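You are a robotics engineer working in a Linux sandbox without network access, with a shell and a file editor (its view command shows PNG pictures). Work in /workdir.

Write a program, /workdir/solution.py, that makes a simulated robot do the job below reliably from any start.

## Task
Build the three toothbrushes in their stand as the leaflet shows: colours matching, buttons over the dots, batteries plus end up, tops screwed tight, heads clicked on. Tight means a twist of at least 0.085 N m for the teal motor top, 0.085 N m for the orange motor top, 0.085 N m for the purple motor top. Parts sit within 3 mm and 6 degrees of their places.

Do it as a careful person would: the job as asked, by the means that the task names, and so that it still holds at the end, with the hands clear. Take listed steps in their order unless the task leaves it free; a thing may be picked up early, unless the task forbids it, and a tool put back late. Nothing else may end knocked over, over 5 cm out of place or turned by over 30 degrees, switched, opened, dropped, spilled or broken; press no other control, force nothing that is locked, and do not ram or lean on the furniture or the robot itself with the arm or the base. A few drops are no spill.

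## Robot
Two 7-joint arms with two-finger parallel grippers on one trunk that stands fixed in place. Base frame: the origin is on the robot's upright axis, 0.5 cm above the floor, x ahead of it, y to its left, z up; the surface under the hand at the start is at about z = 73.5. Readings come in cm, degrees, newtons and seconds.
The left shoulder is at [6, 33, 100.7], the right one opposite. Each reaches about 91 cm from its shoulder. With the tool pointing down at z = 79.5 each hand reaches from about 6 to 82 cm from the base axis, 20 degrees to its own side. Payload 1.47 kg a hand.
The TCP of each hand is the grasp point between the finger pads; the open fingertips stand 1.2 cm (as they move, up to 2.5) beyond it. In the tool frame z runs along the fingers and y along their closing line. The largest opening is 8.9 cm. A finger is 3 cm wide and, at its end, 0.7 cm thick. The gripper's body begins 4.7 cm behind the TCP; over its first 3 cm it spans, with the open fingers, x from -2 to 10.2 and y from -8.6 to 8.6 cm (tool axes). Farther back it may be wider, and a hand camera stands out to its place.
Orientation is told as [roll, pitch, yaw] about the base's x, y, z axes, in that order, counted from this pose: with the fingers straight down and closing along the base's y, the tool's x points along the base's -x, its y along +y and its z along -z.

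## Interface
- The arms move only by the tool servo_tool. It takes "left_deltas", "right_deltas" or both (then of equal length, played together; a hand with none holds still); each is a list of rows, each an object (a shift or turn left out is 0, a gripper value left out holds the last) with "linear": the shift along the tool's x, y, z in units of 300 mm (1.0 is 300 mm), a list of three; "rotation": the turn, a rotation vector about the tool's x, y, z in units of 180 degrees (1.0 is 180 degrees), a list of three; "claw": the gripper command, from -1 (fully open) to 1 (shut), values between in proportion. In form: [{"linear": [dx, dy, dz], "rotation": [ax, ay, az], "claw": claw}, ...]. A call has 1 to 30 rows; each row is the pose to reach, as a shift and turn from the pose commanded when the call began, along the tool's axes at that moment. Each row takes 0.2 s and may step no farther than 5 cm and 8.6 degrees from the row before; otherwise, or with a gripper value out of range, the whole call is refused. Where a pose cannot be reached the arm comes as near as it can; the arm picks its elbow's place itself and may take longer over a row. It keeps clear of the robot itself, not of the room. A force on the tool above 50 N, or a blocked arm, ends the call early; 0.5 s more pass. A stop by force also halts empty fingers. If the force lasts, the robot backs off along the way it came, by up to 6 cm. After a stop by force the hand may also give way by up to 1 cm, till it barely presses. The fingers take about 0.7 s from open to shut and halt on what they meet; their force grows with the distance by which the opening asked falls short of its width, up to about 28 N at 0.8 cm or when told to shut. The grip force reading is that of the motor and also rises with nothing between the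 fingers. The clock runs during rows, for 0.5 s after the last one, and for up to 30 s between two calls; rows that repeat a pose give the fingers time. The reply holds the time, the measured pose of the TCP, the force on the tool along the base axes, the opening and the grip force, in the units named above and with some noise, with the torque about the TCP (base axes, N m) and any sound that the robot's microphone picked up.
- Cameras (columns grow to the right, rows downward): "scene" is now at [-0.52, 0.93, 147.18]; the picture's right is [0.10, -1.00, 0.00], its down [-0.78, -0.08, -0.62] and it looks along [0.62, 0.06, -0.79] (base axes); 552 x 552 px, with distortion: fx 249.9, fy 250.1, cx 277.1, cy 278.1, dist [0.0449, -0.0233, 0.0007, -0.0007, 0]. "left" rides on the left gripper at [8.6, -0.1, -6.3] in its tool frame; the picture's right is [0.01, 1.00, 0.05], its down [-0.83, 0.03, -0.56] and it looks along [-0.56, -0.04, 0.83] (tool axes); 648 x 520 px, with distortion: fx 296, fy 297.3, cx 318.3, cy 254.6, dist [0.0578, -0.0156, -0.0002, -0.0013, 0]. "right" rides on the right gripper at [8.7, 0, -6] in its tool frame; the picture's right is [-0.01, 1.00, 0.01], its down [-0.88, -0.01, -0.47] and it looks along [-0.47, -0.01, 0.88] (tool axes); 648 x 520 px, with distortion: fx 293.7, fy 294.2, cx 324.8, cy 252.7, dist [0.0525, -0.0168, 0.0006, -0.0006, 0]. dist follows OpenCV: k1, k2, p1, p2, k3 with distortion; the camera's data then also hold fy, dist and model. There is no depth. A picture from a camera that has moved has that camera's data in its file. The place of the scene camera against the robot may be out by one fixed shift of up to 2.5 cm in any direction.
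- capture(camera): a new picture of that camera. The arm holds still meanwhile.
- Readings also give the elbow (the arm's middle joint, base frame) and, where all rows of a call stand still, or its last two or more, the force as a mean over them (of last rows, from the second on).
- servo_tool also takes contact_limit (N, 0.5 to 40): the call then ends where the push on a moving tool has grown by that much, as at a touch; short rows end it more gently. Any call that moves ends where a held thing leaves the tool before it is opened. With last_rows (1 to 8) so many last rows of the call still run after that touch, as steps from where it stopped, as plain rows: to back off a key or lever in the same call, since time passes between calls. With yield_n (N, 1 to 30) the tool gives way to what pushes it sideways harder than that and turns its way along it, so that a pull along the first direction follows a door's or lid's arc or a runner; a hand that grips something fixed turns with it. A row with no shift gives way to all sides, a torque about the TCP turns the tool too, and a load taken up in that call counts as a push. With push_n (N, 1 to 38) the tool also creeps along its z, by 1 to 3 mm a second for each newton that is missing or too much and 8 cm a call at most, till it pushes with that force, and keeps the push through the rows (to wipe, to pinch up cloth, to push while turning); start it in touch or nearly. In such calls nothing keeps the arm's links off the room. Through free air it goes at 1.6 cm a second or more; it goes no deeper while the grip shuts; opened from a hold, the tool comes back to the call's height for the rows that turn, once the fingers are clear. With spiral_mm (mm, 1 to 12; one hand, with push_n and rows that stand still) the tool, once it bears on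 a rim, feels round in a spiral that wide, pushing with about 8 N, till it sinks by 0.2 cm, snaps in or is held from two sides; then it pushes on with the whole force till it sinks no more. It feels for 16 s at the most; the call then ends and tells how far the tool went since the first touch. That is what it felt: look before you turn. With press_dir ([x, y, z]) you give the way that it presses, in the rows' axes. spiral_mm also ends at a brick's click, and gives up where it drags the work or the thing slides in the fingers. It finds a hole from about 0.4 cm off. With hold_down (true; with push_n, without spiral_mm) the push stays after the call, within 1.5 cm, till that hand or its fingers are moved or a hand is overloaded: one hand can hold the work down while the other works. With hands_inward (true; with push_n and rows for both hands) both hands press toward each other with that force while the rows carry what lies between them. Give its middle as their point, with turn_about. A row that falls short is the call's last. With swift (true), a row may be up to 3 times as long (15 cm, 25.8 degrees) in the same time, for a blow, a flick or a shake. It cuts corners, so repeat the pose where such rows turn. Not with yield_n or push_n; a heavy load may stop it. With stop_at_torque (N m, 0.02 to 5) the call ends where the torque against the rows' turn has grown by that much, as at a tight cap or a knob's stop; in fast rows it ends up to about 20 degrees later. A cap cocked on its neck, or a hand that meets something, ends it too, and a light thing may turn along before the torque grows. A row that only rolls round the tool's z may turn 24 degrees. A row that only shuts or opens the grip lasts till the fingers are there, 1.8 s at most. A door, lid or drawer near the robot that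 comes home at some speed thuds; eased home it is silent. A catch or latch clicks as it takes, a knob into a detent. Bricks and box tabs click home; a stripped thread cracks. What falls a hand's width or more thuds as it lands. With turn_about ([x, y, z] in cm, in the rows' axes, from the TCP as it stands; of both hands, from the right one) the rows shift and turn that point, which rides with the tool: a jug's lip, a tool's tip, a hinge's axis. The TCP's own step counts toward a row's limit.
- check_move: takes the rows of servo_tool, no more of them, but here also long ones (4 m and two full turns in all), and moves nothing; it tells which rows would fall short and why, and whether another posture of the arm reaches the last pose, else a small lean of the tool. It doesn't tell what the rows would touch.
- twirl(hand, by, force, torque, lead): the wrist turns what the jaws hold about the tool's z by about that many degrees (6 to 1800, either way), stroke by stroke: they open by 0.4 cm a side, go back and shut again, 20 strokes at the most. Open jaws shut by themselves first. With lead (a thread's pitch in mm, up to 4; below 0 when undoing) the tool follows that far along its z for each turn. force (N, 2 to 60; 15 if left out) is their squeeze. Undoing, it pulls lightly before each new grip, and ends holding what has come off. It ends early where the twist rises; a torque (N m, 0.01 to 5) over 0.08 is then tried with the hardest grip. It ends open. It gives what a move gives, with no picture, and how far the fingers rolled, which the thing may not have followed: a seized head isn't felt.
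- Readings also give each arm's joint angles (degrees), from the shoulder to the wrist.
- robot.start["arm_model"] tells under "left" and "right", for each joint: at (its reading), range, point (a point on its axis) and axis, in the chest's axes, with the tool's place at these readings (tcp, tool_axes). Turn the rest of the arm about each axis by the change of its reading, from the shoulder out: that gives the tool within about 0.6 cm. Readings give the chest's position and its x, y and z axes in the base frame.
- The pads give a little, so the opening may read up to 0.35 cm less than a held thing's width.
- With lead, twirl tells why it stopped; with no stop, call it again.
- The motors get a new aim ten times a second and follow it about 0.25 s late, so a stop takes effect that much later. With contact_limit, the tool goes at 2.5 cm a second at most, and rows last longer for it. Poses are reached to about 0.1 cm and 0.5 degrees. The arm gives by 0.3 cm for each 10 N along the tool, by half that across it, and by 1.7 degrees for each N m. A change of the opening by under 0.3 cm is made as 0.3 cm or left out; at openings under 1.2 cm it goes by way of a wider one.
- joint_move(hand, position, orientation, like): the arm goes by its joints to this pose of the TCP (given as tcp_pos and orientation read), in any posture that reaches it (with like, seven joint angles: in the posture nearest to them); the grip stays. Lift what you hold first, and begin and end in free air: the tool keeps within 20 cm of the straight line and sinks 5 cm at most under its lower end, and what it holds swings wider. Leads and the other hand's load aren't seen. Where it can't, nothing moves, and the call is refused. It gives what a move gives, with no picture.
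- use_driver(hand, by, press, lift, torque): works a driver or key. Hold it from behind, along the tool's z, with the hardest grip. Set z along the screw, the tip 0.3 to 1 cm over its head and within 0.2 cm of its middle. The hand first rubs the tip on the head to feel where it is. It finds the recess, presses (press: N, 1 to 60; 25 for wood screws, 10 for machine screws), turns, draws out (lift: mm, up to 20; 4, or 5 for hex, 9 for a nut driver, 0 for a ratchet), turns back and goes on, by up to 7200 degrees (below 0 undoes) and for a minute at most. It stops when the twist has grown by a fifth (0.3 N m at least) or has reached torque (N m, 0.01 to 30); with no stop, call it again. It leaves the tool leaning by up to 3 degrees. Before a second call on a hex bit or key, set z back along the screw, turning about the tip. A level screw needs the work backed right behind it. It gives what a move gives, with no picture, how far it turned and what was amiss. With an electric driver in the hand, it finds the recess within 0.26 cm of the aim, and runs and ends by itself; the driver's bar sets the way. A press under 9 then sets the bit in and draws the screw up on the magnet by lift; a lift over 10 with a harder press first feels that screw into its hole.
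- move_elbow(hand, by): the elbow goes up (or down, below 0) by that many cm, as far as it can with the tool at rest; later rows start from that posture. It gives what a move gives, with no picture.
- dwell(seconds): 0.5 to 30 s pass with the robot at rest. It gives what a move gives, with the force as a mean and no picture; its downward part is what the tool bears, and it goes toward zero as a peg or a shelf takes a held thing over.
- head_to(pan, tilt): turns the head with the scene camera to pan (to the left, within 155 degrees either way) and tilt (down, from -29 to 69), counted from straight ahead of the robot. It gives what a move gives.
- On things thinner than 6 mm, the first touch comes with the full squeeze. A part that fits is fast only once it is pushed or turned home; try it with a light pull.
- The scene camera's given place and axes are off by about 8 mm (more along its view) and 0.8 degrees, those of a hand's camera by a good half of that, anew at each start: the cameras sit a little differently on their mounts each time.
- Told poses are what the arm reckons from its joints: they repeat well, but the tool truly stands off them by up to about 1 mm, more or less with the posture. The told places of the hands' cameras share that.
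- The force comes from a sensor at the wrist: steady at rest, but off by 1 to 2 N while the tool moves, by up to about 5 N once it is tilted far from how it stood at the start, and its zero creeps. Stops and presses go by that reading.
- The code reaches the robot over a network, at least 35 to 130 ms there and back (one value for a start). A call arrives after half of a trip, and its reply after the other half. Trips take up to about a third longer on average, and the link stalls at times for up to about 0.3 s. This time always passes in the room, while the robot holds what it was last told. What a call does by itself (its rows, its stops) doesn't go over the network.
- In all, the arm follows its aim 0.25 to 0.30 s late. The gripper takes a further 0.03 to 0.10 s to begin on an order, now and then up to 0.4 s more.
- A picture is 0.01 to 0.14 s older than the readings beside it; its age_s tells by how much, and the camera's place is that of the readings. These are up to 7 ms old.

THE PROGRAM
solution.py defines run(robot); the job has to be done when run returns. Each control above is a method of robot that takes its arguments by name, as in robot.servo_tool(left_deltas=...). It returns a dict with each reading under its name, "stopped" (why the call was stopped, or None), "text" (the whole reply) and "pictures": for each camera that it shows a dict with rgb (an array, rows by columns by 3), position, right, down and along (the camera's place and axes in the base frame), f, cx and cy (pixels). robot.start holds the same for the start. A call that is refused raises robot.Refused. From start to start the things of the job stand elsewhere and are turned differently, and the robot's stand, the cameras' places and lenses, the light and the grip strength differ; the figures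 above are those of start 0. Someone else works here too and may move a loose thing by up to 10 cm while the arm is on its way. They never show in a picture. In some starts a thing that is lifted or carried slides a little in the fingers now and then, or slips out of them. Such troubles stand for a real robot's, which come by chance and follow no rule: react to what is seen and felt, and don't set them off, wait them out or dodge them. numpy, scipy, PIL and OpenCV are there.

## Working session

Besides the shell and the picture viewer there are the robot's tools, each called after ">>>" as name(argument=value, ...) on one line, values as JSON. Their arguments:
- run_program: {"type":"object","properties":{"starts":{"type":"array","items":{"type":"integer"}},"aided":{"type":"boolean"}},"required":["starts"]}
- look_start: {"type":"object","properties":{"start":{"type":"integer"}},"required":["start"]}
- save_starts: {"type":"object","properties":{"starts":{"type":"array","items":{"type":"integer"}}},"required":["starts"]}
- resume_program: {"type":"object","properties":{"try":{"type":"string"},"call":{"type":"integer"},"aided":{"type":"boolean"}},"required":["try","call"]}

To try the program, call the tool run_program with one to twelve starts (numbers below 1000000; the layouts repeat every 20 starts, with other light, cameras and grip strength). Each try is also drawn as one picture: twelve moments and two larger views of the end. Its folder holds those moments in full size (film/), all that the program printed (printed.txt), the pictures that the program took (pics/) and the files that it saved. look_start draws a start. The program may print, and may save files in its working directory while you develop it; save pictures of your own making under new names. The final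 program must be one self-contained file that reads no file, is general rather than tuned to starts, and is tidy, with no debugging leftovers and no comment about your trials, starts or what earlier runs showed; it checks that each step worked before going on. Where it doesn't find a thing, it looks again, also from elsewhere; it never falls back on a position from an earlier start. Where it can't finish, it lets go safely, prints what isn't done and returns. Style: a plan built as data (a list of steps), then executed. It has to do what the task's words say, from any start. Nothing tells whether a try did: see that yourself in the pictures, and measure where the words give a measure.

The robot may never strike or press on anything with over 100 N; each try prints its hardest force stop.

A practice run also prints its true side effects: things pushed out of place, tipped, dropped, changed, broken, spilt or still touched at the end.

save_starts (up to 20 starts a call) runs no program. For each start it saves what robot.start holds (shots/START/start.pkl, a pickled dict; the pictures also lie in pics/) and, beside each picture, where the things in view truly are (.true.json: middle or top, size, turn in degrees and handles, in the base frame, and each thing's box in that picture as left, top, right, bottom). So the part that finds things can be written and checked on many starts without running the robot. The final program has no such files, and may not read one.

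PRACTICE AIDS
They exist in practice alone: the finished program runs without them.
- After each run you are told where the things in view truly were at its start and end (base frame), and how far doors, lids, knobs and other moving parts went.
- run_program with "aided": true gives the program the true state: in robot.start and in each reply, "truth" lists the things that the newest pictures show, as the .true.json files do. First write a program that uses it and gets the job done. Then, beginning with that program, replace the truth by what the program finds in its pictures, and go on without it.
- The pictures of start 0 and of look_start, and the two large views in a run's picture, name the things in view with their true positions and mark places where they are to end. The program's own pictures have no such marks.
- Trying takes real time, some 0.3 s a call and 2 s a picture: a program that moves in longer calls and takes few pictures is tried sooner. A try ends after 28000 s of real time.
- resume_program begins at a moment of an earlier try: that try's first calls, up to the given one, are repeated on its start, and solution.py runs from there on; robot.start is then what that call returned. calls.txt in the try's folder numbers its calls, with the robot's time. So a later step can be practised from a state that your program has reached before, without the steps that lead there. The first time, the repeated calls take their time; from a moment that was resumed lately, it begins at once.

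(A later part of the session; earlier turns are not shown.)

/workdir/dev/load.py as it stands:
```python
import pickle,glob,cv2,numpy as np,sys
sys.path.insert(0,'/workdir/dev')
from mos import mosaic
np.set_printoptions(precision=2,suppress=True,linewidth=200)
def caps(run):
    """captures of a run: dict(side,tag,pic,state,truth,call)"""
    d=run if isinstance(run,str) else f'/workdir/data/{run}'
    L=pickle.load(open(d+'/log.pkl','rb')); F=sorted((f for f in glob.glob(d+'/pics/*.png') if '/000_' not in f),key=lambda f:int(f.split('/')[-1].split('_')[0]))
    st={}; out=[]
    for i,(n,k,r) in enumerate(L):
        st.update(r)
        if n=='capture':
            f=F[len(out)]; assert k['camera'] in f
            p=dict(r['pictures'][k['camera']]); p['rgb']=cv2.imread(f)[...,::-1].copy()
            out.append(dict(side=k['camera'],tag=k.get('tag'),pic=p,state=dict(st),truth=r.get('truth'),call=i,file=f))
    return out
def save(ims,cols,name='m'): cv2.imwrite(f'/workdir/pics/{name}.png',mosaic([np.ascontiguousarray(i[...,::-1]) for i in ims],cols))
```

```bash
cd /workdir && cat src/30_vision.py src/20_shapes.py
```

```text
# -------------------------------------------------------------------- vision

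REACHES = (12, 7, 4, 2, 2)  # how many pixels away the rounds of a fit look for edges


class View:
    """A picture by a hand's camera, freed of the lens's distortion."""

    def __init__(self, picture, arm):
        self.arm, self.tool, self.gap = arm, arm.pose, arm.gap
        axes = [picture[name] for name in ("right", "down", "along")]
        self.told = frame(np.transpose(axes), picture["position"])
        self.focal = np.array([picture["f"], picture.get("fy", picture["f"])])
        self.centre = np.array([picture["cx"], picture["cy"]])
        lens = np.vstack([np.c_[np.diag(self.focal), self.centre], [0, 0, 1]])
        dist = np.array(picture.get("dist", [0] * 5), float)
        self.rgb = cv2.undistort(np.maximum(np.uint8(picture["rgb"]), 1), lens, dist)

    @property
    def camera(self):
        return self.told @ self.arm.mount

    @property
    def place(self):
        return self.camera[:3, 3]

    def project(self, points):
        camera = self.camera
        local = (points - camera[:3, 3]) @ camera[:3, :3]
        slopes = local[..., :2] / np.maximum(local[..., 2:], 0.5)
        return slopes * self.focal + self.centre

    def rays(self, pixels):
        slopes = (np.atleast_2d(pixels) - self.centre) / self.focal
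        return np.c_[slopes, np.ones(len(slopes))] @ self.camera[:3, :3].T

    def on_level(self, pixels, height):
        """The points at this height that the pixels show."""
        rays = self.rays(pixels)
        return self.place + rays * (height - self.place[2]) / np.minimum(rays[:, 2:], -0.01)

    def on_pieces(self, pixels, pieces):
        """The points on a thing that the pixels show, for those pixels that do show it."""
        rays, depths = self.rays(pixels), np.full(len(pixels), np.inf)
        for _, corners in pieces:
            faces = np.unique(ConvexHull(corners).equations.round(4), axis=0)
            slopes = rays @ faces[:, :3].T
            crossings = (0.1 - faces @ [*self.place, 1]) / slopes
            entry = np.where(slopes < 0, crossings, 0).max(1)
            hit = entry < np.where(slopes > 0, crossings, np.inf).min(1)
            depths[hit] = np.minimum(depths, entry)[hit]
        return self.place + (rays * depths[:, None])[depths < np.inf]

    @cached_property
    def signals(self):
        """For each finish a map that is high where the picture shows it."""
        red, green, blue = cv2.split(cv2.GaussianBlur(np.float32(self.rgb), (0, 0), 0.7))
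        value = np.maximum(np.maximum(red, green), blue)
        light = np.minimum(value + 40, 200)
        return {"teal": (np.minimum(green, blue) - red) / light,
                "orange": (red - np.maximum(green, blue)) / light,
                "purple": (blue - green - np.maximum(green - red, 0)) / light,
                "green": (green - red - 2 * np.maximum(blue - red, 0)) / light,
                "white": (blue - (red + green) / 2) / light + value / 1000,
                "black": -np.log(value + 25) / 3}

    @cached_property
    def open_area(self):
        """A mask of the pixels that show the room, not the gripper."""
        boxes = [apply(self.tool, grid(*zip(*box))) for box in hand_boxes(self.gap)[:-3]]
        return cv2.erode(self.uncovered(boxes) & self.rgb.any(2), np.ones((7, 7)), borderValue=0)

    @cached_property
    def edges(self):
        """The edginess of the picture, with its real and imaginary parts as two channels."""
        edges = edginess(self, np.indices(self.rgb.shape[1::-1]).T)
        return np.float32(np.dstack([edges.real, edges.imag]))

    def uncovered(self, bodies):
        mask = np.ones(self.rgb.shape[:2], np.uint8)
        for points in bodies:
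            cv2.fillConvexPoly(mask, cv2.convexHull(np.int32(self.project(points))), 0)
        return mask

    def without(self, bodies):
        """This view, less what some convex bodies hide."""
        view = copy(self)
        view.signals = self.signals
        view.open_area = self.open_area & cv2.erode(self.uncovered(bodies), np.ones((5, 5)))
        return view

    def shows(self, points):
        return sample(self.open_area, self.project(np.atleast_2d(points))) > 0

    def blobs(self, colour, level):
        """The outlines of the patches that have more of a colour than this level."""
        mask = np.uint8(self.signals[colour] > level)
        outlines, _ = cv2.findContours(mask, cv2.RETR_LIST, cv2.CHAIN_APPROX_NONE)
        return [line[:, 0] for line in outlines if cv2.contourArea(line, oriented=True) < -12]


def sample(image, pixels):
    shape = pixels.shape[:-1] + image.shape[2:]
    if not pixels.size:
        return np.zeros(shape)
    pixels = np.float32(pixels).reshape(len(pixels), -1, 2)
    return cv2.remap(image, pixels, None, cv2.INTER_LINEAR).reshape(shape)


def patch(points):
    """The middle and the area of a level outline."""
    moments = cv2.moments(np.float32(points[:, :2]))
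    area = moments["m00"] + 1e-9
    return np.array([moments["m10"] / area, moments["m01"] / area, points[0, 2]]), area


def visible_edges(view, pieces):
    """Points along the edges that a thing shows, with normals and the signal that falls there."""
    pieces = sorted(pieces, key=lambda piece: norm(piece[1].mean(0) - view.place))
    sides, points, normals, owners = [], [], [], []
    for index, (_, corners) in enumerate(pieces):
        pixels = view.project(corners)
        ring = cv2.convexHull(np.float32(pixels), returnPoints=False)[:, 0]
        ring = np.append(ring, ring[0])
        steps = np.diff(pixels[ring], axis=0)
        lengths = norm(steps, axis=1) + 1e-9
        outward = steps[:, ::-1] * [1, -1] / lengths[:, None]
        sides.append((outward, (outward * pixels[ring[:-1]]).sum(1)))
        run = np.append(0, np.cumsum(lengths))
        marks = np.linspace(0, run[-1], min(1 + int(run[-1] / 2.5), 200), endpoint=False)
        points.append(np.transpose([np.interp(marks, run, axis) for axis in corners[ring].T]))
        normals.append(outward[np.searchsorted(run, marks, "right") - 1])
        owners += [index] * len(marks)
    points, normals = np.vstack(points), np.vstack(normals)
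    finishes = np.array([finish for finish, _ in pieces] + ["room"])

    def finish_at(pixels):
        covers = [(pixels @ outward.T < offsets).all(1) for outward, offsets in sides]
        return finishes[np.argmax(covers + [np.ones(len(pixels))], axis=0)]

    pixels = view.project(points)
    own = finishes[owners]
    inner, outer = (finish_at(pixels + side * normals) for side in (-1.5, 1.5))
    on_paint = np.isin(outer, PAINTS)
    signal = np.where(on_paint, outer, own)
    keep = (inner == own) & (outer != own) & view.shows(points)
    return points[keep], (normals * np.where(on_paint, -1, 1)[:, None])[keep], signal[keep]


def find_edges(view, pieces, reach):
    """Match a thing's edges to the picture's, up to so many pixels away.

    Gives the points, their normals, how far the picture's edges lie off, and how clear they are.
    """
    points, normals, signal = visible_edges(view, pieces)
    steps = np.arange(-reach - 1.25, reach + 1.3, 0.25)
    lines = view.project(points)[:, None] + normals[:, None] * steps[:, None]
    profiles = np.zeros(lines.shape[:2])
    for name in set(signal):
        profiles[signal == name] = sample(view.signals[name], lines[signal == name])
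    falls, steps = profiles[:, :-10] - profiles[:, 10:], steps[5:-5]
    best = (falls * (1 - 0.3 * (steps / max(reach, 6)) ** 2)).argmax(1)
    clarity = np.clip(falls[np.arange(len(best)), best] / 0.07 - 0.25, 0, 1)
    return points, normals, steps[best], clarity * (abs(steps[best]) < reach), signal


def placed(pieces, pose):
    return [(finish, apply(pose, points)) for finish, points in pieces]


def support(pieces, pose, views, reach=2):
    """The share of a thing's edges that the views bear out, were it at this pose."""
    found = [find_edges(view, placed(pieces, pose), reach) for view in views]
    clarity, signal = (np.concatenate([edges[k] for edges in found]) for k in (3, 4))
    weights = np.where(signal == "white", 0.4, 1)
    return clarity @ weights / (weights.sum() + 4)


def fit(pieces, pose, views, slack, reaches=REACHES, pivot=None):
    """Move a thing till its edges lie on those in the views.

    The slack tells how far it may be off along and about each of the pivot's axes.
    """
    def moved(change):
        change = change * slack
        return pivot @ shift(*change[:3]) @ turn(*change[3:]) @ inv(pivot) @ pose

    pivot = shift(*pose[:3, 3]) if pivot is None else pivot
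    change = np.zeros(7)  # the last entry is how far paint seems to bleed over its edges
    for reach in reaches:
        now = moved(change[:6])
        nudges = [moved(change[:6] + 0.01 * unit) @ inv(now) for unit in np.eye(6)]
        rows = []
        for view in views:
            points, normals, offsets, clarity, signal = find_edges(view, placed(pieces, now), reach)
            moves = [view.project(apply(nudge, points)) - view.project(points) for nudge in nudges]
            slopes = 100 * (moves * normals).sum(2)
            weights = clarity * np.where(np.isin(signal, PAINTS), 1, 0.3)
            rows.append(np.transpose([*slopes, 0.3 * np.isin(signal, PAINTS), offsets, weights]))
        rows = np.vstack(rows)
        slopes, wanted = rows[:, :7], rows[:, 7] + rows[:, :6] @ change[:6]
        for spread in np.array([1, 0.6, 0.4, 0.3]) * reach:
            weighted = slopes.T * rows[:, 8] / (1 + ((wanted - slopes @ change) / spread) ** 2) / 3
            change = np.linalg.solve(weighted @ slopes + np.eye(7), weighted @ wanted)
    return moved(change[:6])


def slippage(pieces, before, after):
    """The move that a held thing has made between two views; all is in the tool's frame."""
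    pixels = np.argwhere(before.open_area & (norm(before.edges, axis=2) > 0.25))[:, ::-1]
    points = before.on_pieces(pixels, placed(pieces, before.tool))
    points = points[::1 + len(points) // 500]
    edges, points = sample(before.edges, before.project(points)), apply(inv(before.tool), points)

    def likeness(move, shifts):
        pixels = after.project(apply(after.tool, apply(move, points) + shifts[:, None]))
        return (sample(after.edges, pixels) * edges).sum((1, 2)) / (1 + (edges ** 2).sum())

    shifts, best = 0.06 * grid(range(-16, 17), [0], range(-22, 23)), (-np.inf, None)
    aside = [norm(np.cross(shifts, view.tool[2, :3]), axis=1) for view in (before, after)]
    doubts = norm(shifts, axis=1) / 20 + np.minimum(*aside) / 3  # things slide with their weight
    for angle in range(-16, 17):
        swivel = shift(z=TIP - 1) @ turn(y=angle) @ shift(z=1 - TIP)
        scores = likeness(swivel, shifts) - doubts - abs(angle) / 100
        if scores.max() > best[0]:
            best = (scores.max(), shift(*shifts[scores.argmax()]) @ swivel)
    pixels = [after.project(apply(after.tool @ move, points)) for move in (np.eye(4), best[1])]
    slippage.dbg = [likeness(np.eye(4), np.zeros((1, 3)))[0], best[0], norm(pixels[1] - pixels[0], axis=1).mean()]  #D
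    return best[1] if norm(pixels[1] - pixels[0], axis=1).sum() > 3 * len(points) else np.eye(4)


def round_marks(views, height, unround):
    """The dot-like patches in the views, taken to lie at this height: (view, colour, middle)."""
    marks = []
    for view, colour, level in product(views, COLOURS, (0.12, 0.2, 0.28)):
        for outline in view.blobs(colour, level):
            rim = view.on_level(outline, height)
            middle, _ = patch(rim)
            radii = norm(rim - middle, axis=1)
            if 0.45 < radii.mean() < 1 and radii.std() < unround * radii.mean():
                marks.append((view, colour, middle))
    return marks


# -------------------------------------------------------------------- shapes
# The set's measures at scale 1. A part's frame lies in the middle of its foot, with z along
# its axis and -y to its front (button, bristles); the stand's lies under its middle socket.

COLOURS = ("teal", "orange", "purple")
PAINTS = (*COLOURS, "green")
PLATE, COLLAR, SOCKET_PITCH, DOT_OFFSET = 1.6, 3.6, 7.5, 2.8
THREAD_PITCH = 0.2
CLUTTER_HEIGHT = 5.4  # no wooden block is taller


@dataclass
class Measures:
    length: float
    painted: float  # the height of the middle of its coloured area
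    seat: float  # the height of its foot over the handle's, once it is mounted
    sunk: float  # how far it goes into or over what carries it
    width: float  # where it is gripped
    grip_standing: float  # how far up from its foot the fingers end
    grip_lying: float  # the same for the middle of the fingertips, when it lies on its side


MEASURES = {
    "handle": Measures(7.4, 3.5, 0.0, 2.0, 2.45, 3.6, 3.8),
    "battery": Measures(5.0, 4.0, 3.6, 3.76, 1.4, 3.45, 2.0),
    "top": Measures(5.5, 1.1, 6.6, 2.0, 2.55, 0.5, 1.75),
    "head": Measures(6.9, 1.8, 10.65, 1.45, 1.2, 4.6, 4.4),
}


def lathe(*rings):
    """The points of rings round the z axis, each (height, radius) or (height, x, y radius)."""
    angles = np.arange(32) * np.pi / 16
    return np.vstack([np.c_[ring[1] * np.cos(angles), ring[-1] * np.sin(angles), [ring[0]] * 32]
                      for ring in rings])


# Each kind of part as convex pieces: (finish, points). "paint" is the part's own colour.
SHAPES = {
    "handle": [("paint", lathe((0, 1.13, 0.86), (3.4, 1.23, 1.17))),
               ("paint", lathe((3.4, 1.22), (6.6, 1.22))),
               ("white", lathe((6.6, 0.98), (7.36, 0.98))),
               ("white", apply(shift(z=5.25) @ turn(x=90), lathe((1.15, 0.48), (1.32, 0.48))))],
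    "battery": [("black", lathe((0, 0.7), (3.3, 0.7))),
                ("paint", lathe((3.3, 0.68), (4.7, 0.68))),
                ("white", lathe((4.7, 0.68), (4.87, 0.68)))],
    "top": [("paint", lathe((0, 1.12), (0.3, 1.3), (2.2, 1.27))),
            ("white", lathe((2.2, 1.27), (3.3, 1.1), (4.1, 0.7))),
            ("white", lathe((4.1, 0.15), (5.5, 0.15)))],
    "head": [("paint", lathe((0, 0.58), (1.0, 0.59), (3.3, 0.34))),
             ("paint", lathe((3.3, 0.34), (4.8, 0.27))),
             ("paint", np.vstack([grid((-0.5, 0.5), (-0.07, 0.14), (4.84, 6.76)),
                                  grid((-0.39, 0.39), (-0.18, 0.25), (4.84, 6.76)),
                                  grid((-0.39, 0.39), (-0.07, 0.14), (4.73, 6.87))])),
             ("white", grid((-0.41, 0.41), (-1.1, -0.18), (4.86, 6.65)))],
}
HULLS = {kind: np.vstack([points for _, points in pieces]) for kind, pieces in SHAPES.items()}

# The ways in which a part can rest on the table; heads also stand on their block.
UPRIGHT = np.eye(4)
RESTS = {
    "handle": [UPRIGHT, shift(z=1.22) @ turn(y=90)],
    "battery": [UPRIGHT, shift(z=0.7) @ turn(y=90)],
    "top": [UPRIGHT, shift(z=1.58) @ turn(y=98.3)],
    "head": [UPRIGHT, *(shift(z=0.58) @ turn(y=tilt) @ turn(z=roll)
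                        for tilt, roll in ((91, 0), (91, 180), (84, 90), (93, 270))),
             shift(z=1.2)],
}
```

```bash
cd /workdir && python3 - <<'E'
import cv2,numpy as np
ims=[cv2.imread(f'runs/041_start419/pics/{n}_right.png') for n in (776,816,855,894)]
cv2.imwrite('pics/m.png',np.vstack([np.hstack(ims[:2]),np.hstack(ims[2:])]))
E
sed -n 700,800p runs/041_start419/calls.txt | grep -n capture
```

```text
3:702 1159.5 s capture
6:705 1165.9 s capture
10:709 1175.8 s capture
14:713 1181.8 s capture
20:719 1190.6 s capture
28:727 1206.6 s capture
31:730 1213.5 s capture
35:734 1222.2 s capture
39:738 1228.1 s capture
45:744 1237.2 s capture
52:751 1247.6 s capture
55:754 1251.7 s capture
59:758 1257.4 s capture
67:766 1271.6 s capture
70:769 1278.5 s capture
74:773 1286.6 s capture
78:777 1292.4 s capture
83:782 1300.2 s capture
90:789 1310.0 s capture
93:792 1314.1 s capture
97:796 1319.9 s capture
```

View /workdir/pics/m.png

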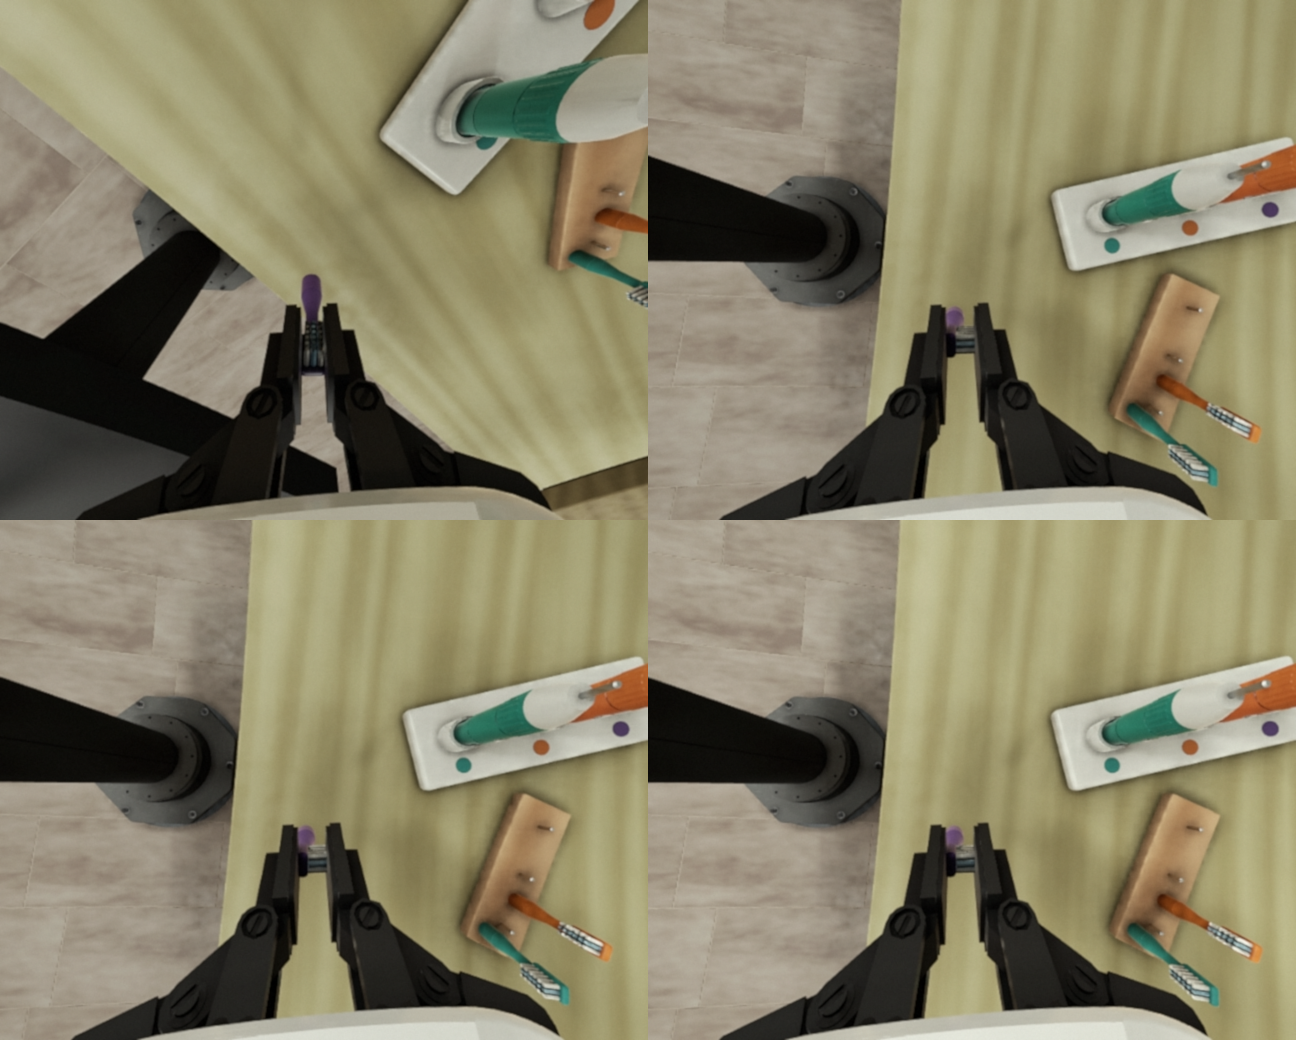

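```bash
cd /workdir && python3 - <<'E'
import cv2,numpy as np
ims=[cv2.imread(f'runs/041_start419/pics/{n}_right.png') for n in (801,840,809,812)]
cv2.imwrite('pics/m.png',np.vstack([np.hstack(ims[:2]),np.hstack(ims[2:])]))
E
```

```text
(no output)
```

View /workdir/pics/m.png

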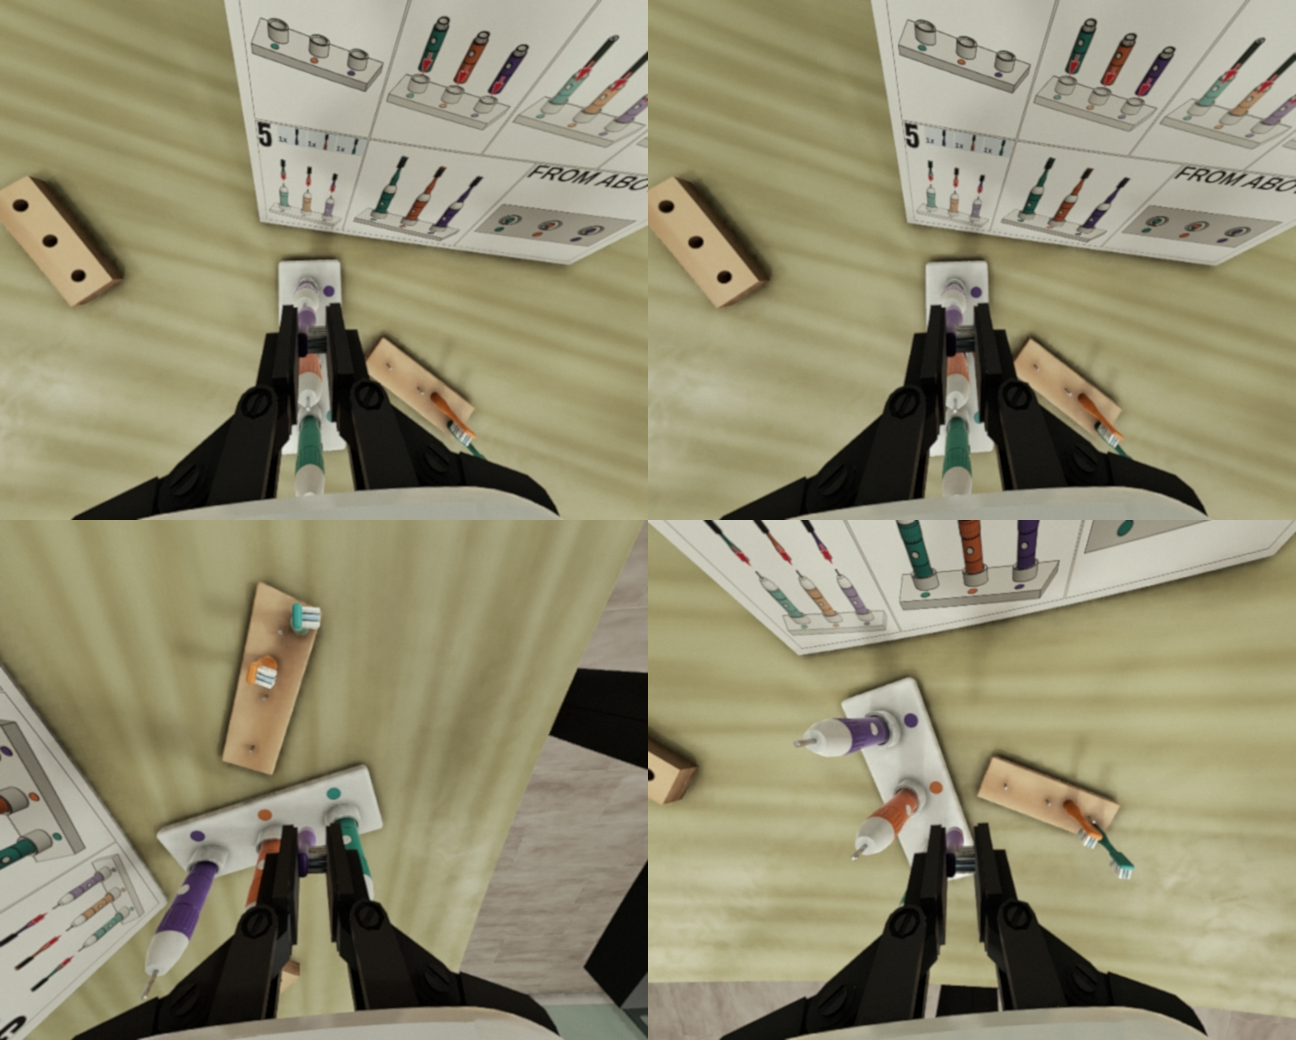

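```bash
cd /workdir && cat dev/env.py | head -80; cat runs/041_start419/pics/801_right.json; grep -n "failed" src/*.py; ls dev
```

```text
from load import *
import glob as _g
for _f in sorted(_g.glob('/workdir/src/[0-8]*.py')): exec(compile(open(_f).read(),_f,'exec'))
def dbg(*a):
    if ECHO: print(*a)
ECHO=[]
def versus(*a): return ""
versus_stand=versus
class FakeArm:
    def __init__(s,side): s.side=side; s.mount=np.eye(4); s.zoom=1.; s.table=None
def views(run):
    arms={h:FakeArm(h) for h in('left','right')}; V=[]
    for c in caps(run):
        a=arms[c['side']]; st=c['state']
        a.pose=frame(Rotation.from_euler('xyz',st[a.side+'_orientation'],degrees=True).as_matrix(),st[a.side+'_tcp_pos'])@DOWN; a.gap=st[a.side+'_finger_gap']
        v=View(c['pic'],a); v.tag=c['tag']; v.truth=c['truth']; v.call=c['call']; V.append(v)
    return arms,V
def things(V):
    T={}
    for v in V:
        for t in v.truth or []: T[t['name'],tuple(t['centre']) if t['name']=='toothbrush battery' else 0]=t
    return list(T.values())
def thing(V,name): return [t for t in things(V) if t['name']==name][-1]
def tpose(t): return shift(*t['centre'][:2],t['foot_top_z'][0])@turn(z=t['yaw'])
import warnings; warnings.filterwarnings('ignore')
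def calibrated(s):
    arms,V=views(s); st=[]
    for side,a in arms.items():
        C=[v for v in V if v.arm is a and not(s==7 and v.tag=='survey')]; t=thing(C,'toothbrush stand'); sc=t['size'][0]/23
        D0={c:np.array([i*7.5,-2.4,1.6]) for c,i in zip(COLOURS,(-1,0,1))}
        O=[(v,D0[c],v.project(m)) for v,c,m in round_marks(C,t['foot_top_z'][0]+1.6,.05) if norm(m-apply(tpose(t),sc*D0[c]))<2.2]
        def f(x):
            a.mount=shift(*x[:3])@turn(*x[3:6]); P=tpose(t)@shift(*x[6:9])@turn(z=x[9])
            return np.r_[np.concatenate([v.project(apply(P,(sc+x[10]/100)*d))-uv for v,d,uv in O]),x[:6]/[.5,.5,1.4,.5,.5,.5]]
        r=least_squares(f,np.zeros(11),loss='cauchy',f_scale=1); f(r.x); a.cal=r.x; a.rms=np.median(abs(r.fun)); a.table=t['foot_top_z'][0]+r.x[8]; st.append(sc+r.x[10]/100)
    return arms,V,np.mean(st+[sc,sc])
def shape(kind,colour,sc,S=None): return [(colour if f=='paint' else f,sc*p) for f,p in (S or SHAPES)[kind]]
def truepart(t,sc,table):
    kind=t['name'].split()[-1]; colour=t['name'].split()[0] if kind!='battery' else 'green'
    if kind=='top': P=shift(*t['centre'])@turn(z=t['yaw'])@turn(y=t['tilt'])@shift(z=-2.7*sc)
    else: P=shift(*t['centre'][:2],table+(1.2*sc if kind=='head' else 0))@turn(z=t['yaw'])@shift(y=.2*(kind=='head'))
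    return kind,colour,P
def overlay(v,pieces,P,size=330,margin=14,found=True):
    W=placed(pieces,P); px=v.project(np.vstack([p for _,p in W])); lo=px.min(0)-margin; hi=px.max(0)+margin; k=size/(hi-lo).max(); o=(lo+hi)/2-size/k/2
    im=cv2.warpAffine(v.rgb,np.array([[k,0,-o[0]*k],[0,k,-o[1]*k]]),(size,size),flags=cv2.INTER_CUBIC)
    p,n,sig=visible_edges(v,W)
    for q,sg in zip((v.project(p)-o)*k,sig): cv2.circle(im,tuple(np.int32(q*16)),14,(255,255,0) if sg in PAINTS else (255,0,0),-1,cv2.LINE_AA,4)
    return im
def closesets(V):
    G={}
    for v in V:
        if isinstance(v.tag,tuple): G.setdefault((v.tag[0],tuple(v.tag[1])),[]).append(v)
    return [([t for t in things(V) if t['name']==n and tuple(t['centre'])==c][0],vs) for (n,c),vs in G.items()]
def world(s):
    arms,V=views(s); d,m=pickle.load(open(f'/tmp/w{s}.pkl','rb')); w=World(); w.found=d.pop('parts'); w.__dict__.update(d)
    for h in arms: arms[h].mount=m[h]
    return w,arms,V
def runworld(run,call):
    """world at the checkpoint at or before call, and the run's views"""
    d=_g.glob(f'/workdir/runs/{run}*')[0]; arms,V=views(d); ck=pickle.load(open(d+'/ck.pkl','rb'))
    words,dd,m=pickle.loads(ck[max(k for k in ck if k<=call)]); w=World(); P=dd.pop('parts'); w.__dict__.update(dd)
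    for k,p in w.parts.items(): p.__dict__.update(P[k])
    arms['left'].mount,arms['right'].mount=m
    return w,{v.call:v for v in V}
def calls(run,a,b):
    L=pickle.load(open(_g.glob(f'/workdir/runs/{run}*')[0]+'/log.pkl','rb'))
    for i in range(a,b+1):
        n,k,r=L[i]; h='left' if 'left' in str(k) else 'right' if 'right' in str(k) else h
        rows=k.get(h+'_deltas'); print(i,n,(len(rows),np.array(rows[-1].get('linear',[0]))*30,np.array(rows[-1].get('rotation',[0]))*180) if rows else '',{x:y for x,y in k.items() if x in('contact_limit','push_n','spiral_mm')},[r.get(h+'_'+x) for x in('tcp_pos','orientation','wrist_force')],r.get('t'),(r.get('stopped') or r.get('refused') or '')[:200],r.get('heard') or '')
def assembler(run,call):
    d=_g.glob(f'/workdir/runs/{run}*')[0]; L=pickle.load(open(d+'/log.pkl','rb')); st={}
    for e in L[:call+1]: st.update(e[2])
    class R: Refused=Exception; start=st
    A=Assembler(R); ck=pickle.load(open(d+'/ck.pkl','rb')); w=A.world
    words,dd,m=pickle.loads(ck[max(k for k in ck if k<=call)]); P=dd.pop('parts'); w.__dict__.update(dd)
    for k,p in w.parts.items(): p.__dict__.update(P[k])
    for a,x in zip(A.arms,m): a.mount=x
    return A,w,L
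{"position": [82.41, -2.94, 106.51], "right": [0.1743, -0.9825, 0.0661], "down": [-0.982, -0.1784, -0.0632], "along": [0.0739, -0.0539, -0.9958], "f": 249.6, "cx": 324.7, "cy": 250.5, "fy": 249.1, "dist": [0.063, -0.0037, -0.0009, -0.0006, 0], "model": "radial", "age_s": 0.024}src/40_arm.py:150:        self.failed = []  # poses of the tool that did not work out
src/40_arm.py:224:        for tool in self.failed:
src/40_arm.py:230:        self.failed.append(goal)
src/40_arm.py:245:        self.failed.pop()
src/60_work.py:169:            arm.failed.append(tool)
src/60_work.py:268:        arm.failed.append(tool)
cal0.pkl
cal0.py
chains.py
collect.py
env.py
film.py
fp.py
geo0.py
h2.py
h3.py
harness.py
holds.py
insp.py
layouts.pkl
lib0.py
load.py
mkinsp.py
mos.py
moves.py
plantest.py
prof.py
s212.py
shapefit.py
sl2.py
slides.py
spin.py
t1.py
t2.py
t3.py
t4.py
t5.py
truth.py
```

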